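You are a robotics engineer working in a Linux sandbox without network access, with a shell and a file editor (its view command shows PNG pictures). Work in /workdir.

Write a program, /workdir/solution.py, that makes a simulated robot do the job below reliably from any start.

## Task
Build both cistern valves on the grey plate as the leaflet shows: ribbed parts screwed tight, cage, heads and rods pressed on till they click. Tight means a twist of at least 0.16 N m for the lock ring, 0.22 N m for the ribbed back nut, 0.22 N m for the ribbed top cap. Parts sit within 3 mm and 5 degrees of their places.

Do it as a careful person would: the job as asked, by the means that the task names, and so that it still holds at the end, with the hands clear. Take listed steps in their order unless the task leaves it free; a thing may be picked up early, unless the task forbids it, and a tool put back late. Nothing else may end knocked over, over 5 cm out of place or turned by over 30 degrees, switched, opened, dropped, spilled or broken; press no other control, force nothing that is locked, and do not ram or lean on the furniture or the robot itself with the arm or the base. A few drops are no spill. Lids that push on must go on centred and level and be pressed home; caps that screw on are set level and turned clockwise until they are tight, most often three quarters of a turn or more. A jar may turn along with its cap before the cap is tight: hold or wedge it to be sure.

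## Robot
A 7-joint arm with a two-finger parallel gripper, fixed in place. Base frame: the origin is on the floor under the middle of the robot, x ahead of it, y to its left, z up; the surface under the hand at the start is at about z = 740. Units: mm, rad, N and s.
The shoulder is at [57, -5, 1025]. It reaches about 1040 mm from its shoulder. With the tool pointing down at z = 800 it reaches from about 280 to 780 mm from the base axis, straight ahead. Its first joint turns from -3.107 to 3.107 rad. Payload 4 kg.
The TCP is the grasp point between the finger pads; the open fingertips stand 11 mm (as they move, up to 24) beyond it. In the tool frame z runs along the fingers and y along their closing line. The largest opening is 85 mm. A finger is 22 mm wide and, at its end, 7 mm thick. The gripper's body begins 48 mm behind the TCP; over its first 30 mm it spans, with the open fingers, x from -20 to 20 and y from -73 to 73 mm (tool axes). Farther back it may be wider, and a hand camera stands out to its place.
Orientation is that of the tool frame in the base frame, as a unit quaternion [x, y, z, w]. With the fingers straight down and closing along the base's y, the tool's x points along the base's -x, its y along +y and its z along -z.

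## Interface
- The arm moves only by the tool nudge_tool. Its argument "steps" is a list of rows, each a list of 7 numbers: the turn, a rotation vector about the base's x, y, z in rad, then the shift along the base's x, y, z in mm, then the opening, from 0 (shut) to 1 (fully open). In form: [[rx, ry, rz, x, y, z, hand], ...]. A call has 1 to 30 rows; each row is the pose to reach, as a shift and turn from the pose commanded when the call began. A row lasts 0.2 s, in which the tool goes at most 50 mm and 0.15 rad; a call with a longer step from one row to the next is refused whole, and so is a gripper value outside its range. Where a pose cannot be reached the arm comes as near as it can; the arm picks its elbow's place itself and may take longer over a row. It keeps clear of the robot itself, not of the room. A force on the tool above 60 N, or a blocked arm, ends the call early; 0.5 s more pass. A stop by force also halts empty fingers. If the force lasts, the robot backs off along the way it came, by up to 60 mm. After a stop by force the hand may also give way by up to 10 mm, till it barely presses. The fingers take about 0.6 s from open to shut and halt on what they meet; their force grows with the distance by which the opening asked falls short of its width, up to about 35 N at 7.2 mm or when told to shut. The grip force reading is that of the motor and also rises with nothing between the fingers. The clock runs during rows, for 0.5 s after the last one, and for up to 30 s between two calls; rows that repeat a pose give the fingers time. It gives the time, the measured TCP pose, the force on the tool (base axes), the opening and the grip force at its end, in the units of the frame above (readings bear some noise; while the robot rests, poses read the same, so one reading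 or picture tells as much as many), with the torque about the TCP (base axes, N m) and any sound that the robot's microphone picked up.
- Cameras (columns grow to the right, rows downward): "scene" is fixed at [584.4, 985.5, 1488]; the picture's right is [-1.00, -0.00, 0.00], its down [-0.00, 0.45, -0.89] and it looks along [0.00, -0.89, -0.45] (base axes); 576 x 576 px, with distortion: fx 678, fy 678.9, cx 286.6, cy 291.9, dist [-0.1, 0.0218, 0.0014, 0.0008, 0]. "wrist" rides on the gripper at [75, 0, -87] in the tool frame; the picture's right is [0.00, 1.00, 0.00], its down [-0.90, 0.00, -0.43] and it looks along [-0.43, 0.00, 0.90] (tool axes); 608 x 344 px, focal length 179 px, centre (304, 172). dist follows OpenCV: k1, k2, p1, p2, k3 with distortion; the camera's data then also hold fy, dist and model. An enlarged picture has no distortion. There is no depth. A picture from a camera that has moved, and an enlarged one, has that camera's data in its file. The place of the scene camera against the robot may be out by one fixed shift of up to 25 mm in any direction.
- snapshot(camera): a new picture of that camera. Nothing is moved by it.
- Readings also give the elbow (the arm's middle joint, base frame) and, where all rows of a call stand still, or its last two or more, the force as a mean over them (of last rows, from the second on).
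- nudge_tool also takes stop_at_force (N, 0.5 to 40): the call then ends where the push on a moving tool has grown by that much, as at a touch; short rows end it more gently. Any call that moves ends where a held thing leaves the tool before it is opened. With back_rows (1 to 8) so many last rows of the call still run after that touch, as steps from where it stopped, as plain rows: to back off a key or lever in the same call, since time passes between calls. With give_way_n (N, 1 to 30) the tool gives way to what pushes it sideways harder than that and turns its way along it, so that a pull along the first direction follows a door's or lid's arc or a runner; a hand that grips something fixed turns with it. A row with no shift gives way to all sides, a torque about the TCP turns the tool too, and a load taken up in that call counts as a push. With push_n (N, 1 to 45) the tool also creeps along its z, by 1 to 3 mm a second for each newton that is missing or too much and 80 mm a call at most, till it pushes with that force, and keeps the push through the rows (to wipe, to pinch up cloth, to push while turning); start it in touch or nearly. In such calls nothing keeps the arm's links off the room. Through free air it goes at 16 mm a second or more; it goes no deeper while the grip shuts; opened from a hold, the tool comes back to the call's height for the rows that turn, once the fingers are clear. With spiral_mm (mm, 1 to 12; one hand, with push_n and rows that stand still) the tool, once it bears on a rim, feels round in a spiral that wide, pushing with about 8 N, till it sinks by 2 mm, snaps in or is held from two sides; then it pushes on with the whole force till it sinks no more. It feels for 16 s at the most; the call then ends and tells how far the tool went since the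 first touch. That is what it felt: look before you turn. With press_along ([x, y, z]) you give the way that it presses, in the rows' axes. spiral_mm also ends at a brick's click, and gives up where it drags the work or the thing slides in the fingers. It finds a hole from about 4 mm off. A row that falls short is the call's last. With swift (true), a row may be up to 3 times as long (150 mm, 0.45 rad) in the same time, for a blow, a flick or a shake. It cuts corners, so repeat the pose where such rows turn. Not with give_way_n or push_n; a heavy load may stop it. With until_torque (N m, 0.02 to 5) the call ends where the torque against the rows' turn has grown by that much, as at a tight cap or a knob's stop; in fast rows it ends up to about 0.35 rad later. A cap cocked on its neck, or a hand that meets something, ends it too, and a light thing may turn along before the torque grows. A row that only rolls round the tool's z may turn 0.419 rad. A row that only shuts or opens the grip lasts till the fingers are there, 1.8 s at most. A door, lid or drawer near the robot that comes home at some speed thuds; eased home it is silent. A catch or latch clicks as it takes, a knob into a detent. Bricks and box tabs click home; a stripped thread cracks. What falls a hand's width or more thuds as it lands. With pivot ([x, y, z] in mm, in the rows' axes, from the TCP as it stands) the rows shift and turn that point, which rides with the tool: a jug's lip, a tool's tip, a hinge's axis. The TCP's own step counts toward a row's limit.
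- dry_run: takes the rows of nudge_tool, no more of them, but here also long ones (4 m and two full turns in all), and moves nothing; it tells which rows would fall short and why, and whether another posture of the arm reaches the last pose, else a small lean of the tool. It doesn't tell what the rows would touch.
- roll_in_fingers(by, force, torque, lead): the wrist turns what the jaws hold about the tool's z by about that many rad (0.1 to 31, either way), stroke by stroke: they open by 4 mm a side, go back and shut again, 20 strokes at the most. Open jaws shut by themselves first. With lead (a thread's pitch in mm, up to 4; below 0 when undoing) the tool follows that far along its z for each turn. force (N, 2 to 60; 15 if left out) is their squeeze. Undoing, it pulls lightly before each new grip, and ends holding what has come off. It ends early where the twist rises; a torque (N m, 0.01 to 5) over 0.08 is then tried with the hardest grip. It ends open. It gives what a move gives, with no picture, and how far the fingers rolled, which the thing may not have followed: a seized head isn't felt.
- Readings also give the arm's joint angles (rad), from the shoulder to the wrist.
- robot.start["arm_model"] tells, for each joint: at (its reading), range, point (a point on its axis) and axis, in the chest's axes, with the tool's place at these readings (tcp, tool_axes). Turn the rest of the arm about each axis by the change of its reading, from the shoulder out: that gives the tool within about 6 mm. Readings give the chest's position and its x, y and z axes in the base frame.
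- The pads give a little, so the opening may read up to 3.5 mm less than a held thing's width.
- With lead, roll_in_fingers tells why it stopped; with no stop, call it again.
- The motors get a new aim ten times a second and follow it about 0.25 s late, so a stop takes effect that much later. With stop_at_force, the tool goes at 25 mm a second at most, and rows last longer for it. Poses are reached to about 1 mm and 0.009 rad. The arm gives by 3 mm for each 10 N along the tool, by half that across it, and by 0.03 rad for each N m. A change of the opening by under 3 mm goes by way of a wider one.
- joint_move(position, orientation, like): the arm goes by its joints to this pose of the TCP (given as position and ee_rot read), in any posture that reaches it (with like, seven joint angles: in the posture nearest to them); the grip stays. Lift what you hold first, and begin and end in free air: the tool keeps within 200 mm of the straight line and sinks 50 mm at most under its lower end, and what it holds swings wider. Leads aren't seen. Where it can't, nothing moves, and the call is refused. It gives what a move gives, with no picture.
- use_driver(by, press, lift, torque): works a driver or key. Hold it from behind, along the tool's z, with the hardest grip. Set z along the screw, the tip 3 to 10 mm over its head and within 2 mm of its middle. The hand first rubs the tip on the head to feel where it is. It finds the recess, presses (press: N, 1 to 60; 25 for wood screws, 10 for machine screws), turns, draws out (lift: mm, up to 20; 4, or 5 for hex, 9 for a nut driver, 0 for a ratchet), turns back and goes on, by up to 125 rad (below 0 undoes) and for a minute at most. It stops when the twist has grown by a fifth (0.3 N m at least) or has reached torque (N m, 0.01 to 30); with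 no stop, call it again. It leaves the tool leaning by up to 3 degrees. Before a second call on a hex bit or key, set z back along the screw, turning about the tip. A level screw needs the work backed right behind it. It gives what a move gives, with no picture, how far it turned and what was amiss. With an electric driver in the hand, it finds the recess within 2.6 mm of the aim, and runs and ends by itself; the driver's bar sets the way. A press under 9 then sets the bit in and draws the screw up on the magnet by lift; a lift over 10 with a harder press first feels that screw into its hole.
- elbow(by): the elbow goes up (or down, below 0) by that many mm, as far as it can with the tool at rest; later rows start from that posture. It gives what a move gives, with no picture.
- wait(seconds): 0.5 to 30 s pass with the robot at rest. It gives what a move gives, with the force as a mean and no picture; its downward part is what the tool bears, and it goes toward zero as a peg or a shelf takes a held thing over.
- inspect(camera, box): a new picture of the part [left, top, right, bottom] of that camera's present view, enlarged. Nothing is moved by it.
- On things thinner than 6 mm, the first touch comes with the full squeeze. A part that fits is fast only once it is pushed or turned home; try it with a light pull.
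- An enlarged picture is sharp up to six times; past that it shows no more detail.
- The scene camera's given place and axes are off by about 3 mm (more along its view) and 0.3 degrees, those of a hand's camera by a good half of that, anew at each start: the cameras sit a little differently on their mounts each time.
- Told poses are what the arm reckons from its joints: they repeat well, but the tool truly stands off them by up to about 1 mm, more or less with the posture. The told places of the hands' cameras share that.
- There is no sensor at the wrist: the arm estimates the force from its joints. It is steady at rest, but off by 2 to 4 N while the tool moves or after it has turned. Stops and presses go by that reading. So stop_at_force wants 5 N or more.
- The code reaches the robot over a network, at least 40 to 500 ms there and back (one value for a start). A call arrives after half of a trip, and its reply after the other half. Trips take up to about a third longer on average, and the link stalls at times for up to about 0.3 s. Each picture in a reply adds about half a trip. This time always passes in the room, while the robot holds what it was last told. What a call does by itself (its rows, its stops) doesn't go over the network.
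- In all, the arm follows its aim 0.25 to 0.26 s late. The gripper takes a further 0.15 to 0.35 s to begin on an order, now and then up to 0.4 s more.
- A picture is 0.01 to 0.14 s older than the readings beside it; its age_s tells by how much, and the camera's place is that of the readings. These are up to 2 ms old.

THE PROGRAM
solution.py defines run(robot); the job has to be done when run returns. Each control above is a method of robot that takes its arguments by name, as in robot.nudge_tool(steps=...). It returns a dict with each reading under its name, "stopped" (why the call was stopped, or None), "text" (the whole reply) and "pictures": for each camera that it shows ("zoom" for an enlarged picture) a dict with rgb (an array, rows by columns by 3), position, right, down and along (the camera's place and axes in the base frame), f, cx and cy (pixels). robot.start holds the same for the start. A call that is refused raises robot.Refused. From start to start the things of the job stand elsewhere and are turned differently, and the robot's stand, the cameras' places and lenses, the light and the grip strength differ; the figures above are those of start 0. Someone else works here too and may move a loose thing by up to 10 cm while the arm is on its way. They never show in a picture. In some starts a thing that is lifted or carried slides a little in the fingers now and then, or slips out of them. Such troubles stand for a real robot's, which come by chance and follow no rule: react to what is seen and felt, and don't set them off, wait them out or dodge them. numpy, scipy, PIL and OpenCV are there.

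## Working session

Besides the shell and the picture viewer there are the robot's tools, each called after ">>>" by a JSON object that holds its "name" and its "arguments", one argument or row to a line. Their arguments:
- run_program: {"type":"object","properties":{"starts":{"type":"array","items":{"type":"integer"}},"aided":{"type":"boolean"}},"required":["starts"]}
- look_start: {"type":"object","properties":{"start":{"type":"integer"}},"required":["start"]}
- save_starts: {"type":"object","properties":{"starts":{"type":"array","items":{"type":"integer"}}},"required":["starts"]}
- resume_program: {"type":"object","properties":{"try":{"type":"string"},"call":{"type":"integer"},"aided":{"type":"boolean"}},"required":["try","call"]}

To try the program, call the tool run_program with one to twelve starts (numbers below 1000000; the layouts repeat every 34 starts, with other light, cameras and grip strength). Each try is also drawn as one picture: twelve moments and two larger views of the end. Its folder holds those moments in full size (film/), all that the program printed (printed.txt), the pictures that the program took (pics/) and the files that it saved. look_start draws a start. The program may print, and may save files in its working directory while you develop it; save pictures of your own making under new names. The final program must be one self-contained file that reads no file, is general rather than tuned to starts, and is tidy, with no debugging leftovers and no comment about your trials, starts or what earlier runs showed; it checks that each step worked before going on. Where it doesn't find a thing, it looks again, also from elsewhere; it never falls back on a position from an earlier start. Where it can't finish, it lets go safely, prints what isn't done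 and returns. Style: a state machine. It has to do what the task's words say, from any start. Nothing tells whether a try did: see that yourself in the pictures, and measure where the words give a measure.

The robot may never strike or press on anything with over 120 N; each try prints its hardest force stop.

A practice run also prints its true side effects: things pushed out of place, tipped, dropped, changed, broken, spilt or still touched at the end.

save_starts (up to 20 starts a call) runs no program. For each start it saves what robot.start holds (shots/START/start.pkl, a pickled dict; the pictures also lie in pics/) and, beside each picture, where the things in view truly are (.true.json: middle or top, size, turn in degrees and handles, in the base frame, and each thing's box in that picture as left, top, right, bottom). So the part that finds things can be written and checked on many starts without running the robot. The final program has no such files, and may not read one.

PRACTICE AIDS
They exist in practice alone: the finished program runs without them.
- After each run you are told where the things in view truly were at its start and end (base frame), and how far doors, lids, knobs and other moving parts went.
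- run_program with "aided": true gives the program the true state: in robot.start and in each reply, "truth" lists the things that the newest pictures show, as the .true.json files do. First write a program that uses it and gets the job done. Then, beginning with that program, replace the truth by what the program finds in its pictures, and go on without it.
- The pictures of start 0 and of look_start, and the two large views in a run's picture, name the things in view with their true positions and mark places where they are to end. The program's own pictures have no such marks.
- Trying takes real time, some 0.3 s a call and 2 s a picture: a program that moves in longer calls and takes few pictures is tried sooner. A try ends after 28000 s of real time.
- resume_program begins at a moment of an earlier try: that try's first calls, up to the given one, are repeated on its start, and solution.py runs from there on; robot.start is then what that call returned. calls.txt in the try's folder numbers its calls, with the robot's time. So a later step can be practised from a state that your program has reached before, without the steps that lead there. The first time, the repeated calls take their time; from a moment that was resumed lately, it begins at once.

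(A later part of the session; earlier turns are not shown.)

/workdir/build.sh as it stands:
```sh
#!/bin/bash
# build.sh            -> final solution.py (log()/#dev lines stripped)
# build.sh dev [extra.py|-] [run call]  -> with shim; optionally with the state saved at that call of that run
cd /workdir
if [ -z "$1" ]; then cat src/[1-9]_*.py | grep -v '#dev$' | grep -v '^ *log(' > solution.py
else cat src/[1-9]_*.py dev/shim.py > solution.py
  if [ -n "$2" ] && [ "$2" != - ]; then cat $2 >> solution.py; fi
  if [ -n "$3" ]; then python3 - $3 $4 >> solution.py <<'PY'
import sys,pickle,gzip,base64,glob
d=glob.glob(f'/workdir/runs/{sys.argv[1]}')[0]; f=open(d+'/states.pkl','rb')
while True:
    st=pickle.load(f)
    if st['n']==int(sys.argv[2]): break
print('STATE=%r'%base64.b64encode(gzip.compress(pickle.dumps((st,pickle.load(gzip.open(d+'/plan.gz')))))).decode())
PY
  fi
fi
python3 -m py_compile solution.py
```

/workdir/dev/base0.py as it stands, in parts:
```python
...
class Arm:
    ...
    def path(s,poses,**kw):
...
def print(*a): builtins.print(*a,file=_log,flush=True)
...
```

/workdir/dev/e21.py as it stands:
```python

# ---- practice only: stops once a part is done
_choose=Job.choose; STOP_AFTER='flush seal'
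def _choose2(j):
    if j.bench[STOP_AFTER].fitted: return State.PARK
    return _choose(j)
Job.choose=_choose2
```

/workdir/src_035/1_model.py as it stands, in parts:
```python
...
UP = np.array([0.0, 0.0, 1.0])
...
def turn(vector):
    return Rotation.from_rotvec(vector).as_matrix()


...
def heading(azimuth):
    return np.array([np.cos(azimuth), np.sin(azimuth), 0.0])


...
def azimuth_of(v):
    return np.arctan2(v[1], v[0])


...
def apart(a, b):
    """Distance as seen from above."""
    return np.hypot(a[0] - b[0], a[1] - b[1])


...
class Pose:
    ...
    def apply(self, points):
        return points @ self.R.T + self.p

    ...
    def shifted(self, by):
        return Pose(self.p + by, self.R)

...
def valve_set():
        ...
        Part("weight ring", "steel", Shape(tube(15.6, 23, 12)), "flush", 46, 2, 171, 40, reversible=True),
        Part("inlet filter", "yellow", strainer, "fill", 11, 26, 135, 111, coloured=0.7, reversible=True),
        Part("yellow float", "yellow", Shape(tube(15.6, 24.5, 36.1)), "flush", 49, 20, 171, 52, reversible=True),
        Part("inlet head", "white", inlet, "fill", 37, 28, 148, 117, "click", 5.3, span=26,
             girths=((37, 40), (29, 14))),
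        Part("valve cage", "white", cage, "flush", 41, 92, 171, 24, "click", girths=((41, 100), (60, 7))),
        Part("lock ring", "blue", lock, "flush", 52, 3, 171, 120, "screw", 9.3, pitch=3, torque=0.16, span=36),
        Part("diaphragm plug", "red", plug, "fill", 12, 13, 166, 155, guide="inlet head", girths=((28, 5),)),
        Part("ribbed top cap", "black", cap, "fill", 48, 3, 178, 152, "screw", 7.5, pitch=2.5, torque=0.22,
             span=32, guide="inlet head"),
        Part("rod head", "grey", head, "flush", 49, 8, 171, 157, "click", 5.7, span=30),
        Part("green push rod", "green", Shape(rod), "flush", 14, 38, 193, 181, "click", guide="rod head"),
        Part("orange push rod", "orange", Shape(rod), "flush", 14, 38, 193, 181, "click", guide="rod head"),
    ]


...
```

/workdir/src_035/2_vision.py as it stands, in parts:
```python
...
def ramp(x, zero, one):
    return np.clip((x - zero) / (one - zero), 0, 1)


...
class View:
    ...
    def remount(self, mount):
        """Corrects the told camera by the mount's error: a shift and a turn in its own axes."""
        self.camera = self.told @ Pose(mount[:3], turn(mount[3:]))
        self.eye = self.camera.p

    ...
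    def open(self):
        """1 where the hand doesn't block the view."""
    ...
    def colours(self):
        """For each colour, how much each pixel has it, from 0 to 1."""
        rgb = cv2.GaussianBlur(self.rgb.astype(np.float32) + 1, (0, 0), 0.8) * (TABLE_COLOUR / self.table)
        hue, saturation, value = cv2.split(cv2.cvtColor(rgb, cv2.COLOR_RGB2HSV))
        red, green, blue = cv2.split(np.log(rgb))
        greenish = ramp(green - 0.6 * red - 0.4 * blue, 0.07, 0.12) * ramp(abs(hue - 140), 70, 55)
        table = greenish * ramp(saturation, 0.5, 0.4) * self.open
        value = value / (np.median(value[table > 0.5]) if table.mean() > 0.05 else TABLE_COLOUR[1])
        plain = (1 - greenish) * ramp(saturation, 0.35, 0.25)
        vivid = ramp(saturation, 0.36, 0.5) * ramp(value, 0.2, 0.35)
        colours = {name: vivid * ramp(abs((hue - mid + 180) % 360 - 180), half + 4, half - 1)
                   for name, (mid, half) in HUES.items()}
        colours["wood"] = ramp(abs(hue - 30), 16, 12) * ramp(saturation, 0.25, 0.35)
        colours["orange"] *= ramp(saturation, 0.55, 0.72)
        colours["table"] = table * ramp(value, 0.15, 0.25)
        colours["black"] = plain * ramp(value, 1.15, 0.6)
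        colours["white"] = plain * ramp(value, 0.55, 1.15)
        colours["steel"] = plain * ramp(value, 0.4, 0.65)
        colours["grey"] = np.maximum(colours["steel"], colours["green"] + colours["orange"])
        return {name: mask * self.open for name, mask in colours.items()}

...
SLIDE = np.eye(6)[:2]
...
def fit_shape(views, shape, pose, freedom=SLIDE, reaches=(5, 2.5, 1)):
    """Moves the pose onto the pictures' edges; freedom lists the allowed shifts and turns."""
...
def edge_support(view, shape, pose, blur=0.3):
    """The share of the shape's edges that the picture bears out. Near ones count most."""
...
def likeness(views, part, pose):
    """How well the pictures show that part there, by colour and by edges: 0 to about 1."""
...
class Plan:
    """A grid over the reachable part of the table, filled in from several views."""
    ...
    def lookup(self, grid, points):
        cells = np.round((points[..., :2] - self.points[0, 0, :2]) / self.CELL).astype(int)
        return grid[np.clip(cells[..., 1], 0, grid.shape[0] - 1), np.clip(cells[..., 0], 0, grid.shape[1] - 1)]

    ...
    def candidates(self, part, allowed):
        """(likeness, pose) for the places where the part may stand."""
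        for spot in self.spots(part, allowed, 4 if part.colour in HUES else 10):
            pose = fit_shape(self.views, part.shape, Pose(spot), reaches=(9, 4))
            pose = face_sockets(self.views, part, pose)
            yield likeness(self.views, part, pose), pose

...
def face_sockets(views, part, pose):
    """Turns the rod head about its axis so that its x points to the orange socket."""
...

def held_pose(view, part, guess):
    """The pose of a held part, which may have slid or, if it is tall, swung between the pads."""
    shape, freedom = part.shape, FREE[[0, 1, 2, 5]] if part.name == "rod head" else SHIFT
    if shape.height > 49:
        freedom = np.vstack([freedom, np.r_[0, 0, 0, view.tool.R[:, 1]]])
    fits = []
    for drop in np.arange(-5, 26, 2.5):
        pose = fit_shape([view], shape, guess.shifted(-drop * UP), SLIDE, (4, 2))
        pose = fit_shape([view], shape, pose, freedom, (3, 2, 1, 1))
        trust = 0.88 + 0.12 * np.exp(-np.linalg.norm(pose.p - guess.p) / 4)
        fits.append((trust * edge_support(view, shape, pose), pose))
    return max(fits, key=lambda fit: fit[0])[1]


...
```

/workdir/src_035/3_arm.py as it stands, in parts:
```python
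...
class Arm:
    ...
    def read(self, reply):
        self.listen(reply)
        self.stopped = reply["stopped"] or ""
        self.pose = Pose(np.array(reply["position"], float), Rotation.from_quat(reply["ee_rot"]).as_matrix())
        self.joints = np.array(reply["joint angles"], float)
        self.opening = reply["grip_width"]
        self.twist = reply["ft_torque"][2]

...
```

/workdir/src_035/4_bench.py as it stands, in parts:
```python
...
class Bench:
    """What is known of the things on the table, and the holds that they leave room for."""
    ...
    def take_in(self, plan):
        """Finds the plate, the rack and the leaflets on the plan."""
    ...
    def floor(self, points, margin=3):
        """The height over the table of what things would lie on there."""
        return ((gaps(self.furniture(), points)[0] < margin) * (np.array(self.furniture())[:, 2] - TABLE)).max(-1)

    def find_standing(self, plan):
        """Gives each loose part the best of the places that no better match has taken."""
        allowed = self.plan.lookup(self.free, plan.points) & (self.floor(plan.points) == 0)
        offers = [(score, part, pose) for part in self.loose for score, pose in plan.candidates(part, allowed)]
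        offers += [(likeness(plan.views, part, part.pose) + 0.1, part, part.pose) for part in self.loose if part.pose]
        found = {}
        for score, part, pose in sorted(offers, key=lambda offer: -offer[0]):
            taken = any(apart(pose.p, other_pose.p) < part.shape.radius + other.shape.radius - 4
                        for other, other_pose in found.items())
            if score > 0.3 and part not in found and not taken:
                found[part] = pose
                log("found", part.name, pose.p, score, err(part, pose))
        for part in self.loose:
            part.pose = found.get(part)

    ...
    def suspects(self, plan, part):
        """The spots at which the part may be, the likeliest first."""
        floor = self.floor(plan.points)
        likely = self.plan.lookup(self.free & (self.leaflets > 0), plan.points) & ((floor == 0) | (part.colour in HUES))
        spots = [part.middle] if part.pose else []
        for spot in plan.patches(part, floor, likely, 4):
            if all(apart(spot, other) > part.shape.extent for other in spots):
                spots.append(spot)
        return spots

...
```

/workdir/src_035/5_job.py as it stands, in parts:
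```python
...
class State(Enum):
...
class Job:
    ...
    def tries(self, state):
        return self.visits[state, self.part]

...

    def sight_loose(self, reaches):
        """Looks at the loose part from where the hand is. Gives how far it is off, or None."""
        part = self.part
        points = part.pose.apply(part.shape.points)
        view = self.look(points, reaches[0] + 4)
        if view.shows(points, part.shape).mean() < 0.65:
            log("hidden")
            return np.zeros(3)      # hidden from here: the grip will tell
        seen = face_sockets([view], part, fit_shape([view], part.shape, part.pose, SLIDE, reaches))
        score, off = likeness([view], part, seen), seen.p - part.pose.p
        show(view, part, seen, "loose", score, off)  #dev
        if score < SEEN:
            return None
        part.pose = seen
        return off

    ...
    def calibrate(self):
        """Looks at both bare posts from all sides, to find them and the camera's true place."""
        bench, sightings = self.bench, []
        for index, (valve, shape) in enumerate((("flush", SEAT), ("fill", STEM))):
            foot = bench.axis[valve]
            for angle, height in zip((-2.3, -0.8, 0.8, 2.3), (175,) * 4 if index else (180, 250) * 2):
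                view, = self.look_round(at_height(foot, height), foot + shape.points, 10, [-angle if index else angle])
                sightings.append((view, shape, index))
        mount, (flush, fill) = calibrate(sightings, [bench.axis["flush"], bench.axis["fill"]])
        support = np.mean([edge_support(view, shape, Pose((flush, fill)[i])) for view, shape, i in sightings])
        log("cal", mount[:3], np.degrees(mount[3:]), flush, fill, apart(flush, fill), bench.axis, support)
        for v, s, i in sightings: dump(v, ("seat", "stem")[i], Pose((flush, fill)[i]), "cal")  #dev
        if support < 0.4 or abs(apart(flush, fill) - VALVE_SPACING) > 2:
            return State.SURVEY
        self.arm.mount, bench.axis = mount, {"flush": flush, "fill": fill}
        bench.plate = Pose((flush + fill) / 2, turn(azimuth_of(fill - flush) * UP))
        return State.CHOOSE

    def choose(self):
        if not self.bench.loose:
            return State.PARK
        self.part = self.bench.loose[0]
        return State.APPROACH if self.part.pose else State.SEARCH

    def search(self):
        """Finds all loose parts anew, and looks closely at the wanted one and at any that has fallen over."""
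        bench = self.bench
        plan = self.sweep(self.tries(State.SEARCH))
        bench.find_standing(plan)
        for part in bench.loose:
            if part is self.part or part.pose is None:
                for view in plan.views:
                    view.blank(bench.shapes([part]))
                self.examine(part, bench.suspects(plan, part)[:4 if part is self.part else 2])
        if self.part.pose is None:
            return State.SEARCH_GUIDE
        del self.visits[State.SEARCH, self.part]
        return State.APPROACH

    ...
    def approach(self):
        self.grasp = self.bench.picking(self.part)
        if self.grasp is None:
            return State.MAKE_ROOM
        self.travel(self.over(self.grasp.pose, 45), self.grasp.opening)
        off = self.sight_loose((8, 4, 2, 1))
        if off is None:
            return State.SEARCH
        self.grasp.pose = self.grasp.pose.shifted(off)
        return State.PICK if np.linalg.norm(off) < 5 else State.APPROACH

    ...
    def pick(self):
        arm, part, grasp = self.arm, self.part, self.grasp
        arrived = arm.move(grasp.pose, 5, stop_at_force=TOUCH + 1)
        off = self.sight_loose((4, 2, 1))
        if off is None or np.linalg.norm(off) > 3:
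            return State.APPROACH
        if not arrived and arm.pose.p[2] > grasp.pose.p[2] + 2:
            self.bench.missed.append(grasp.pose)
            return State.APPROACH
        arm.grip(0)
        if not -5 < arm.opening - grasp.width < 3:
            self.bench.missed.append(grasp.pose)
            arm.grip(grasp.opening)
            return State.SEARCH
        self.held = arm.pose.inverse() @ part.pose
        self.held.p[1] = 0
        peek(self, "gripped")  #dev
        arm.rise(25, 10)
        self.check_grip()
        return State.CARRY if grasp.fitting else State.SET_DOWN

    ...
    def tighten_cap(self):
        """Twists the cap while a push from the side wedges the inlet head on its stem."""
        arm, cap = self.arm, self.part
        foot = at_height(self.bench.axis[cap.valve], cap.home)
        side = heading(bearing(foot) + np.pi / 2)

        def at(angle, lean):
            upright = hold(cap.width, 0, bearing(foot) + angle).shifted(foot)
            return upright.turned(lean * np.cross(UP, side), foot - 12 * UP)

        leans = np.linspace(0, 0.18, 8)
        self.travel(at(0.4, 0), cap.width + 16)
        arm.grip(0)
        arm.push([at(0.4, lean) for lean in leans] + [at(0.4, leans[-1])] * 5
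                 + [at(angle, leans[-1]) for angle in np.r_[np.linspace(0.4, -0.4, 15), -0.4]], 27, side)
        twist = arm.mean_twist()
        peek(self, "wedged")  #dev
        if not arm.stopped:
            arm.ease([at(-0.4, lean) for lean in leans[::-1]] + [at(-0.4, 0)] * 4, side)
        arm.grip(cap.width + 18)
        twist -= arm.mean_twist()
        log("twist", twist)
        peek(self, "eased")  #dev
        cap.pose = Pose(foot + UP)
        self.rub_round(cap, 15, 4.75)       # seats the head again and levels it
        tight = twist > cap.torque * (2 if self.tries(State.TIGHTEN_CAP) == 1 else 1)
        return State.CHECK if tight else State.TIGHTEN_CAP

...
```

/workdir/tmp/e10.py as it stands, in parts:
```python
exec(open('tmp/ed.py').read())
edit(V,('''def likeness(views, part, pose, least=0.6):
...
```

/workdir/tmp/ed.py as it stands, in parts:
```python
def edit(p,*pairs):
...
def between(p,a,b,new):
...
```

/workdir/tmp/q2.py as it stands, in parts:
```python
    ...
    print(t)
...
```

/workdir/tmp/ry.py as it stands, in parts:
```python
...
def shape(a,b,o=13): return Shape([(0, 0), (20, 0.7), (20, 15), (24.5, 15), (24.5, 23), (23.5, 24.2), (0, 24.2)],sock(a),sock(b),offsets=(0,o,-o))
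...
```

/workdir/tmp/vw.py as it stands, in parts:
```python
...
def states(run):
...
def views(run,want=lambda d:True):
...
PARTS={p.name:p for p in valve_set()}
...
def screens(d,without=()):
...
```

```bash
cd /workdir && cat tmp/ed.py && python3 - <<'EOF'
exec(open('tmp/ed.py').read())
edit(V,('''        colours["orange"] *= ramp(saturation, 0.55, 0.72)
''','''        colours["orange"] *= np.maximum(ramp(saturation, 0.55, 0.72), ramp(saturation * value, 0.72, 0.9))
'''),('''        colours["black"] = plain * ramp(value, 1.15, 0.6)
''','''        colours["black"] = np.maximum(plain * ramp(value, 1.15, 0.6), ramp(value, 0.25, 0.15))
        colours["glossy black"] = np.maximum(colours["black"], 0.35 * plain)
'''),('''def held_pose(''','''def loose_pose(view, part, reach):
    """(likeness, pose) of a loose part, within about that reach of where it was last seen."""
    shifts = [0 * UP] + [reach / 2 * heading(azimuth_of(view.tool.R[:, 1]) + way * np.pi / 2) for way in range(4)]
    fits = (fit_shape([view], part.shape, part.pose.shifted(shift), SLIDE, (reach, reach / 2, 2, 1)) for shift in shifts)
    score, pose = max(((likeness([view], part, fit), fit) for fit in fits), key=lambda fit: fit[0])
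    return score, face_sockets([view], part, pose)


def held_pose('''))
edit(M,('"ribbed top cap", "black"','"ribbed top cap", "glossy black"'))
edit(J,('def sight_loose(self, reaches):','def sight_loose(self, reach):'),('reaches[0] + 4','reach + 4'),
('''        seen = face_sockets([view], part, fit_shape([view], part.shape, part.pose, SLIDE, reaches))
        score, off = likeness([view], part, seen), seen.p - part.pose.p
''','''        score, seen = loose_pose(view, part, reach)
        off = seen.p - part.pose.p
'''),('self.sight_loose((8, 4, 2, 1))','self.sight_loose(8)'),('self.sight_loose((4, 2, 1))','self.sight_loose(4)'))
EOF
cd tmp && cat > q5.py <<'EOF'
from vw import *
import multiprocessing as mp, os
runs=sys.argv[1:] or sorted(os.path.basename(d) for d in glob.glob('/workdir/runs/03[135]_*'))
def one(run):
    out=[]
    for d in views(run,lambda d:d['tag']=='loose'):
        v,part=d.pop('view'),PARTS[d['name']]; v.screens=screens(d); part.pose=Pose(*d['parts'][d['name']][0])
        old=likeness([v],part,d['pose']); t=time.time()
        s,P=loose_pose(v,part,8 if not(out and out[-1][2]==d['n']-2) else 4)
        out.append((d['name'],run,d['n'],old,s,edge_support(v,part.shape,P),np.linalg.norm(P.p-d['pose'].p),np.linalg.norm(P.p-part.pose.p),time.time()-t))
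    return out
R=sum(mp.Pool(2).map(one,runs,1),[])
print(len(R),np.mean([r[-1] for r in R]))
for r in R:
    if r[4]<.42 or r[6]>.6: print(*r[:3],'old %.2f new %.2f edge %.2f moved %.1f off %.1f'%r[3:8])
EOF
nproc; time python3 q5.py
```

```text
def edit(p,*pairs):
    s=open(p).read()
    for a,b in pairs:
        assert s.count(a)==1,(p,a,s.count(a)); s=s.replace(a,b)
    open(p,'w').write(s)
def between(p,a,b,new):
    s=open(p).read(); i=s.index(a); j=s.index(b,i); open(p,'w').write(s[:i]+new+s[j:])
M,V,A,B,J=['/workdir/src/'+n+'.py' for n in ('1_model','2_vision','3_arm','4_bench','5_job')]; S='/workdir/dev/shim.py'
2
810 0.23578409412760792
yellow float 031_start10 313 old 0.00 new 0.00 edge 0.00 moved 0.2 off 0.8
yellow float 031_start10 316 old 0.00 new 0.00 edge 0.00 moved 0.0 off 1.9
rubber washer 031_start12 43 old 0.00 new 0.00 edge 0.00 moved 0.0 off 6.3
valve cage 031_start12 398 old 0.40 new 0.40 edge 0.55 moved 0.0 off 0.4
lock ring 031_start14 418 old 0.00 new 0.00 edge 0.01 moved 0.1 off 1.0
lock ring 031_start14 421 old 0.00 new 0.00 edge 0.01 moved 0.0 off 0.6
diaphragm plug 031_start15 537 old 0.35 new 0.35 edge 0.19 moved 0.0 off 1.2
diaphragm plug 031_start15 539 old 0.31 new 0.31 edge 0.17 moved 0.0 off 1.3
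ribbed back nut 031_start16 94 old 0.00 new 0.00 edge 0.02 moved 0.5 off 3.9
ribbed back nut 031_start16 97 old 0.00 new 0.00 edge 0.00 moved 0.0 off 4.6
inlet filter 031_start5 294 old 0.58 new 0.76 edge 0.70 moved 1.7 off 4.4
overflow pipe 033_start35 346 old 0.00 new 0.00 edge 0.77 moved 0.0 off 0.5
overflow pipe 033_start35 348 old 0.00 new 0.00 edge 0.75 moved 0.0 off 0.1
overflow pipe 033_start35 390 old 0.00 new 0.00 edge 0.72 moved 0.0 off 0.3
overflow pipe 033_start35 412 old 0.00 new 0.51 edge 0.39 moved 4.2 off 0.6
overflow pipe 033_start35 469 old 0.00 new 0.00 edge 0.81 moved 0.0 off 0.6
overflow pipe 033_start38 351 old 0.00 new 0.00 edge 0.86 moved 0.0 off 0.5
valve cage 033_start38 717 old 0.30 new 0.31 edge 0.44 moved 0.0 off 0.3
ribbed top cap 033_start38 852 old 0.41 new 0.41 edge 0.73 moved 0.0 off 0.1
ribbed top cap 033_start38 904 old 0.41 new 0.41 edge 0.71 moved 0.0 off 0.3
rubber washer 033_start45 64 old 0.00 new 0.00 edge 0.60 moved 0.0 off 0.4
rubber washer 033_start45 66 old 0.00 new 0.00 edge 0.58 moved 0.4 off 1.8
rubber washer 033_start45 70 old 0.00 new 0.00 edge 0.59 moved 0.0 off 0.1
rubber washer 033_start45 72 old 0.00 new 0.00 edge 0.85 moved 0.1 off 1.1
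rubber washer 033_start45 76 old 0.00 new 0.00 edge 0.61 moved 0.0 off 0.3
rubber washer 033_start45 78 old 0.00 new 0.00 edge 0.86 moved 0.1 off 0.8
rubber washer 033_start45 82 old 0.00 new 0.00 edge 0.61 moved 0.0 off 0.3
rubber washer 033_start45 84 old 0.00 new 0.00 edge 0.61 moved 0.3 off 0.9
rubber washer 033_start45 88 old 0.00 new 0.00 edge 0.60 moved 0.0 off 0.2
rubber washer 033_start45 90 old 0.00 new 0.00 edge 0.65 moved 0.2 off 1.4
rubber washer 033_start45 94 old 0.00 new 0.00 edge 0.60 moved 0.0 off 0.3
rubber washer 033_start45 96 old 0.00 new 0.00 edge 0.66 moved 0.1 off 0.2
rubber washer 033_start45 100 old 0.00 new 0.00 edge 0.62 moved 0.0 off 0.1
rubber washer 033_start45 102 old 0.00 new 0.00 edge 0.84 moved 0.1 off 1.1
rubber washer 033_start45 106 old 0.00 new 0.00 edge 0.57 moved 0.0 off 0.3
rubber washer 033_start45 108 old 0.00 new 0.00 edge 0.75 moved 0.1 off 1.1
rubber washer 033_start45 112 old 0.00 new 0.00 edge 0.60 moved 0.0 off 0.0
rubber washer 033_start45 114 old 0.00 new 0.00 edge 0.75 moved 0.0 off 0.9
overflow pipe 033_start53 332 old 0.38 new 0.38 edge 0.58 moved 0.0 off 0.2
overflow pipe 033_start53 381 old 0.00 new 0.00 edge 0.92 moved 0.0 off 0.3
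overflow pipe 033_start53 383 old 0.00 new 0.00 edge 0.88 moved 0.0 off 5.5
overflow pipe 033_start53 386 old 0.00 new 0.00 edge 0.91 moved 0.0 off 0.3
overflow pipe 033_start53 388 old 0.00 new 0.00 edge 0.88 moved 0.0 off 7.5
overflow pipe 033_start53 393 old 0.00 new 0.00 edge 0.89 moved 0.0 off 0.4
overflow pipe 033_start53 395 old 0.00 new 0.00 edge 0.87 moved 0.0 off 0.5
overflow pipe 033_start53 415 old 0.56 new 0.62 edge 0.53 moved 1.7 off 0.3
overflow pipe 033_start53 417 old 0.00 new 0.00 edge 0.85 moved 0.0 off 2.0
blue float 033_start53 439 old 0.00 new 0.00 edge 0.02 moved 0.0 off 8.2
inlet head 033_start53 683 old 0.42 new 0.42 edge 0.52 moved 0.0 off 0.1
rubber washer 035_start71 49 old 0.00 new 0.00 edge 0.03 moved 0.6 off 4.8
rubber washer 035_start71 52 old 0.00 new 0.00 edge 0.01 moved 10.4 off 8.8
ribbed top cap 035_start71 560 old 0.40 new 0.40 edge 0.64 moved 0.0 off 0.2
yellow float 035_start72 328 old 0.00 new 0.00 edge 0.03 moved 0.1 off 4.3
yellow float 035_start72 331 old 0.00 new 0.00 edge 0.01 moved 0.0 off 3.9
ribbed top cap 035_start72 536 old 0.42 new 0.42 edge 0.74 moved 0.0 off 0.2
valve cage 035_start75 412 old 0.42 new 0.42 edge 0.42 moved 0.0 off 0.8
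rubber washer 035_start77 43 old 0.31 new 0.77 edge 0.78 moved 4.5 off 4.9
rubber washer 035_start77 45 old 0.32 new 0.75 edge 0.76 moved 4.7 off 4.6
lock ring 035_start77 353 old 0.00 new 0.00 edge 0.02 moved 0.0 off 2.1
valve cage 035_start81 343 old 0.42 new 0.42 edge 0.50 moved 0.0 off 0.2
valve cage 035_start81 383 old 0.42 new 0.42 edge 0.50 moved 0.0 off 0.1
overflow pipe 035_start87 222 old 0.38 new 0.38 edge 0.54 moved 0.0 off 0.2
real	1m56.793s
user	3m40.509s
sys	0m3.604s
```

```bash
cd /workdir && python3 - <<'EOF'
exec(open('tmp/ed.py').read())
between(V,'def loose_pose(','def held_pose(','''def loose_pose(view, part, reach):
    """(likeness, pose) of a loose part, within about that reach of where it was last seen."""
    shifts = [0 * UP] + [reach / 2 * heading(azimuth_of(view.tool.R[:, 1]) + way * np.pi / 2) for way in range(4)]
    fits = [fit_shape([view], part.shape, part.pose.shifted(by), SLIDE, (reach, reach / 2, 2, 1)) for by in shifts]
    support, pose = max(((edge_support(view, part.shape, fit), fit) for fit in fits), key=lambda fit: fit[0])
    return max(likeness([view], part, pose), support - 0.2), face_sockets([view], part, pose)


''')
edit(B,('''        allowed = self.plan.lookup(self.free, plan.points) & (self.floor(plan.points) == 0)
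        offers = [(score''','''        allowed = self.standing_room(plan)
        offers = [(score'''),
('''    def find_standing(self, plan):''','''    def standing_room(self, plan):
        return self.plan.lookup(self.free, plan.points) & (self.floor(plan.points) == 0)

    def find_standing(self, plan):'''),
('''        spots = [part.middle] if part.pose else []
        for spot in plan.patches(part, floor, likely, 4):
''','''        standing = sorted(plan.candidates(part, self.standing_room(plan)), key=lambda fit: -fit[0])
        faint = [pose.apply(part.shape.middle) for score, pose in standing[:2] if score > 0.1]
        patches = list(plan.patches(part, floor, likely, 4))
        spots = [part.middle] if part.pose else []
        for spot in patches[:1] + faint[:1] + patches[1:3] + faint[1:] + patches[3:]:
'''))
edit(J,('''        self.arm.mount, bench.axis = mount, {"flush": flush, "fill": fill}
        bench.plate = Pose((flush + fill) / 2, turn(azimuth_of(fill - flush) * UP))
        return''','''        for view in bench.plan.views:
            view.remount(mount)
        if not bench.take_in(Plan(bench.plan.views)):
            return State.SURVEY
        self.arm.mount, bench.axis = mount, {"flush": flush, "fill": fill}
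        bench.plate = Pose((flush + fill) / 2, turn(azimuth_of(fill - flush) * UP))
        bench.find_standing(bench.plan)
        return'''),
('return State.APPROACH if self.part.pose else State.SEARCH','return State.APPROACH if all(part.pose for part in self.bench.loose) else State.SEARCH'),
('[:4 if part is self.part else 2]','[:6 if part is self.part else 3]'))
EOF
grep -n "likeness(plan.views, part, part.pose)" -B3 -A3 src/4_bench.py
```

```text
49-        """Gives each loose part the best of the places that no better match has taken."""
50-        allowed = self.standing_room(plan)
51-        offers = [(score, part, pose) for part in self.loose for score, pose in plan.candidates(part, allowed)]
52:        offers += [(likeness(plan.views, part, part.pose) + 0.1, part, part.pose) for part in self.loose if part.pose]
53-        found = {}
54-        for score, part, pose in sorted(offers, key=lambda offer: -offer[0]):
55-            taken = any(apart(pose.p, other_pose.p) < part.shape.radius + other.shape.radius - 4
```

```bash
cd /workdir/tmp && cat > q6.py <<'EOF'
from vw import *
import multiprocessing as mp, os, vw, re
runs=sys.argv[1:] or sorted(os.path.basename(d) for d in glob.glob('/workdir/runs/03[25]_*'))
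def one(run):
    S=states(run); D=views(run,lambda d:d['tag']=='scan' and d['n']<40); L=[]; vw.log=lambda *a:L.append(a)
    # reference: first close sighting
    ref={}
    for d in views(run,lambda d:d['tag']=='loose'): ref.setdefault(d['name'],d['pose'].p)
    for d in D: d['view'].remount(np.zeros(6))
    b=Bench(); txt=run
    for k in range(2):
        L.clear(); t=time.time()
        pl=Plan([d['view'] for d in D]); ok=b.take_in(pl); b.find_standing(pl)
        lo=sorted((round(a[3],2),a[1]) for a in L if a[0]=='found')[:2]
        e=[apart(p.pose.p,ref[p.name]) for p in b.parts if p.pose and p.name in ref]
        txt+=f' | {ok} miss {[p.name for p in b.parts if p.pose is None]} err {np.median(e):.1f} {sorted(e)[-2]:.1f} {lo} {time.time()-t:.0f}s'
        for d in D: d['view'].remount(S[0]['mount'])
    print(txt,flush=True)
mp.Pool(2).map(one,runs,1)
EOF
time python3 q6.py
```

```text
032_start35 | True miss [] err 1.0 1.3 [(0.55, 'valve cage'), (0.57, 'orange push rod')] 13s | True miss [] err 1.0 1.3 [(0.65, 'valve cage'), (0.66, 'orange push rod')] 13s
032_start38 | True miss [] err 1.1 1.3 [(0.34, 'orange push rod'), (0.43, 'valve cage')] 18s | True miss [] err 1.1 1.3 [(0.44, 'orange push rod'), (0.51, 'rubber washer')] 18s
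032_start41 | True miss [] err 3.6 3.7 [(0.49, 'orange push rod'), (0.53, 'rubber washer')] 13s | True miss [] err 0.8 0.8 [(0.56, 'orange push rod'), (0.57, 'rubber washer')] 13s
032_start42 | True miss [] err 1.9 1.9 [(0.36, 'green push rod'), (0.45, 'orange push rod')] 14s | True miss [] err 1.9 1.9 [(0.46, 'green push rod'), (0.53, 'rod head')] 14s
032_start45 | True miss [] err 3.4 3.4 [(0.49, 'rubber washer'), (0.5, 'inlet filter')] 13s | True miss [] err 0.5 0.6 [(0.49, 'rubber washer'), (0.53, 'rod head')] 13s
032_start47 | True miss [] err 2.8 15.2 [(0.32, 'inlet filter'), (0.55, 'rubber washer')] 17s | True miss [] err 0.5 2.8 [(0.5, 'inlet filter'), (0.6, 'rubber washer')] 17s
032_start49 | True miss [] err 1.3 1.4 [(0.51, 'inlet filter'), (0.54, 'orange push rod')] 15s | True miss [] err 1.3 1.4 [(0.63, 'inlet filter'), (0.63, 'rod head')] 15s
032_start53 | True miss [] err 0.7 1.1 [(0.49, 'rubber washer'), (0.51, 'inlet filter')] 18s | True miss [] err 0.7 1.1 [(0.54, 'rubber washer'), (0.56, 'green push rod')] 15s
035_start70 | True miss [] err 2.2 2.7 [(0.44, 'rubber washer'), (0.49, 'green push rod')] 16s | True miss [] err 0.3 2.1 [(0.47, 'rubber washer'), (0.5, 'green push rod')] 16s
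035_start71 | True miss [] err 1.3 1.7 [(0.32, 'inlet filter'), (0.39, 'green push rod')] 15s | True miss [] err 1.3 1.7 [(0.48, 'inlet filter'), (0.56, 'rod head')] 15s
035_start72 | True miss [] err 2.5 3.0 [(0.46, 'green push rod'), (0.46, 'orange push rod')] 18s | True miss [] err 0.5 2.0 [(0.57, 'valve cage'), (0.59, 'rubber washer')] 19s
035_start75 | True miss ['green push rod', 'orange push rod'] err 2.3 3.5 [(0.35, 'rubber washer'), (0.39, 'rod head')] 15s | True miss [] err 2.1 2.7 [(0.35, 'green push rod'), (0.37, 'orange push rod')] 15s
035_start76 | True miss [] err 0.6 1.3 [(0.46, 'green push rod'), (0.51, 'inlet filter')] 13s | True miss [] err 0.6 1.3 [(0.56, 'green push rod'), (0.59, 'inlet filter')] 14s
035_start77 | True miss [] err 3.4 4.2 [(0.49, 'inlet filter'), (0.5, 'orange push rod')] 13s | True miss [] err 0.8 3.0 [(0.54, 'rubber washer'), (0.57, 'rod head')] 12s
035_start81 | True miss [] err 2.6 3.3 [(0.42, 'inlet filter'), (0.55, 'valve cage')] 14s | True miss [] err 1.2 2.5 [(0.42, 'inlet filter'), (0.55, 'orange push rod')] 14s
035_start87 | True miss [] err 1.6 1.9 [(0.5, 'inlet filter'), (0.51, 'orange push rod')] 14s | True miss [] err 1.3 1.9 [(0.59, 'inlet filter'), (0.6, 'valve cage')] 13s
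real	4m5.988s
user	7m55.002s
sys	0m1.622s
```

```bash
cd /workdir && python3 - <<'EOF'
exec(open('tmp/ed.py').read())
edit(J,('cap.torque * (2 if self.tries(State.TIGHTEN_CAP) == 1 else 1)','cap.torque * max(2.5 - self.tries(State.TIGHTEN_CAP) / 2, 1)'))
EOF
tmp/R 033_start49 | tail -25; sed -i "s/STOP_AFTER='flush seal'/STOP_AFTER='blue float'/" dev/e21.py; ./build.sh dev dev/e21.py 033_start49 338
```

```text
105 dropped ribbed back nut T[424.0, -301.0, 748.0] tilt 0
138 tumbled ribbed back nut 0.62 0.00 T[0.4 -0.2 0.2] tilt 0
304 dropped blue float T[724.0, -318.0, 764.0] tilt 90
338 tumbled blue float 0.67 90.46 T[0.4 0.5 -0. ] tilt 90
338 == SHOVE blue float 1 c0
356 tumbled blue float 0.65 90.00 T[0.6 0.1 -0.2] tilt 90
356 == SHOVE blue float 2 c0
389 tumbled blue float 0.60 89.96 T[0.8 -0. -0.2] tilt 90
389 == SHOVE blue float 3 c0
422 tumbled blue float 0.60 90.05 T[0.6 0.1 0.3] tilt 90
422 == SHOVE blue float 4 c0
455 tumbled blue float 0.61 90.08 T[0.7 -0. 0. ] tilt 90
<run_path>.Trouble: the step SHOVE keeps failing
457 END
```

>>> {"name": "resume_program", "arguments": {
  "try": "033_start49",
  "call": 338,
  "aided": true
}}

```text
start 49: the program ran to its end; ended at 934 s after 53 calls; force stops 0; side effects: none; picture: runs/036_start49/film.png
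truly, at the start (base frame, mm): flush seal middle [463.0, -71.0, 747.0], turned -26.0 degrees; overflow pipe middle [564.0, -19.0, 807.0], turned -43.0 degrees; weight ring middle [709.0, -25.0, 746.0], turned -138.0 degrees; yellow float middle [768.0, -124.0, 758.0], turned -91.0 degrees; rubber washer middle [305.0, -551.0, 744.0], turned -142.0 degrees; blue float middle [687.0, -332.0, 764.0], turned 77.0 degrees; inlet filter middle [298.0, -288.0, 758.0], turned -16.0 degrees; diaphragm plug middle [309.0, -468.0, 751.0], turned -136.0 degrees; valve cage middle [735.0, -262.0, 796.0], turned 48.0 degrees; lock ring middle [912.0, 154.0, 749.0], turned -41.0 degrees; rod head middle [722.0, 90.0, 758.0], turned 61.0 degrees; green push rod middle [335.0, -216.0, 768.0], turned -70.0 degrees; orange push rod middle [157.0, -394.0, 768.0], turned 9.0 degrees; ribbed back nut middle [424.0, -301.0, 748.0], turned -72.0 degrees; inlet head middle [575.0, -389.0, 764.0], turned -34.0 degrees; ribbed top cap middle [373.0, -179.0, 748.0], turned -129.0 degrees
truly, at the end (base frame, mm): flush seal middle [601.0, -177.0, 779.0], turned -33.0 degrees; overflow pipe middle [601.0, -177.0, 844.0], turned -57.0 degrees; weight ring middle [709.0, -25.0, 746.0], turned -138.0 degrees; yellow float middle [768.0, -124.0, 758.0], turned -91.0 degrees; rubber washer middle [526.0, -251.0, 764.0], turned -93.0 degrees; blue float middle [527.0, -252.0, 809.0], turned -84.0 degrees; inlet filter middle [298.0, -288.0, 758.0], turned -16.0 degrees; diaphragm plug middle [309.0, -468.0, 751.0], turned -136.0 degrees; valve cage middle [103.0, -531.0, 796.0], turned -15.0 degrees; lock ring middle [912.0, 154.0, 749.0], turned -41.0 degrees; rod head middle [722.0, 90.0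, 758.0], turned 61.0 degrees; green push rod middle [335.0, -216.0, 768.0], turned -70.0 degrees; orange push rod middle [157.0, -394.0, 768.0], turned 9.0 degrees; ribbed back nut middle [527.0, -251.0, 777.0], turned -100.0 degrees; inlet head middle [575.0, -389.0, 764.0], turned -34.0 degrees; ribbed top cap middle [373.0, -179.0, 748.0], turned -129.0 degrees
Both valves are built.
```

```bash
cd /workdir && ./build.sh dev && rm -rf src_037 && cp -r src src_037
```

```text
(no output)
```

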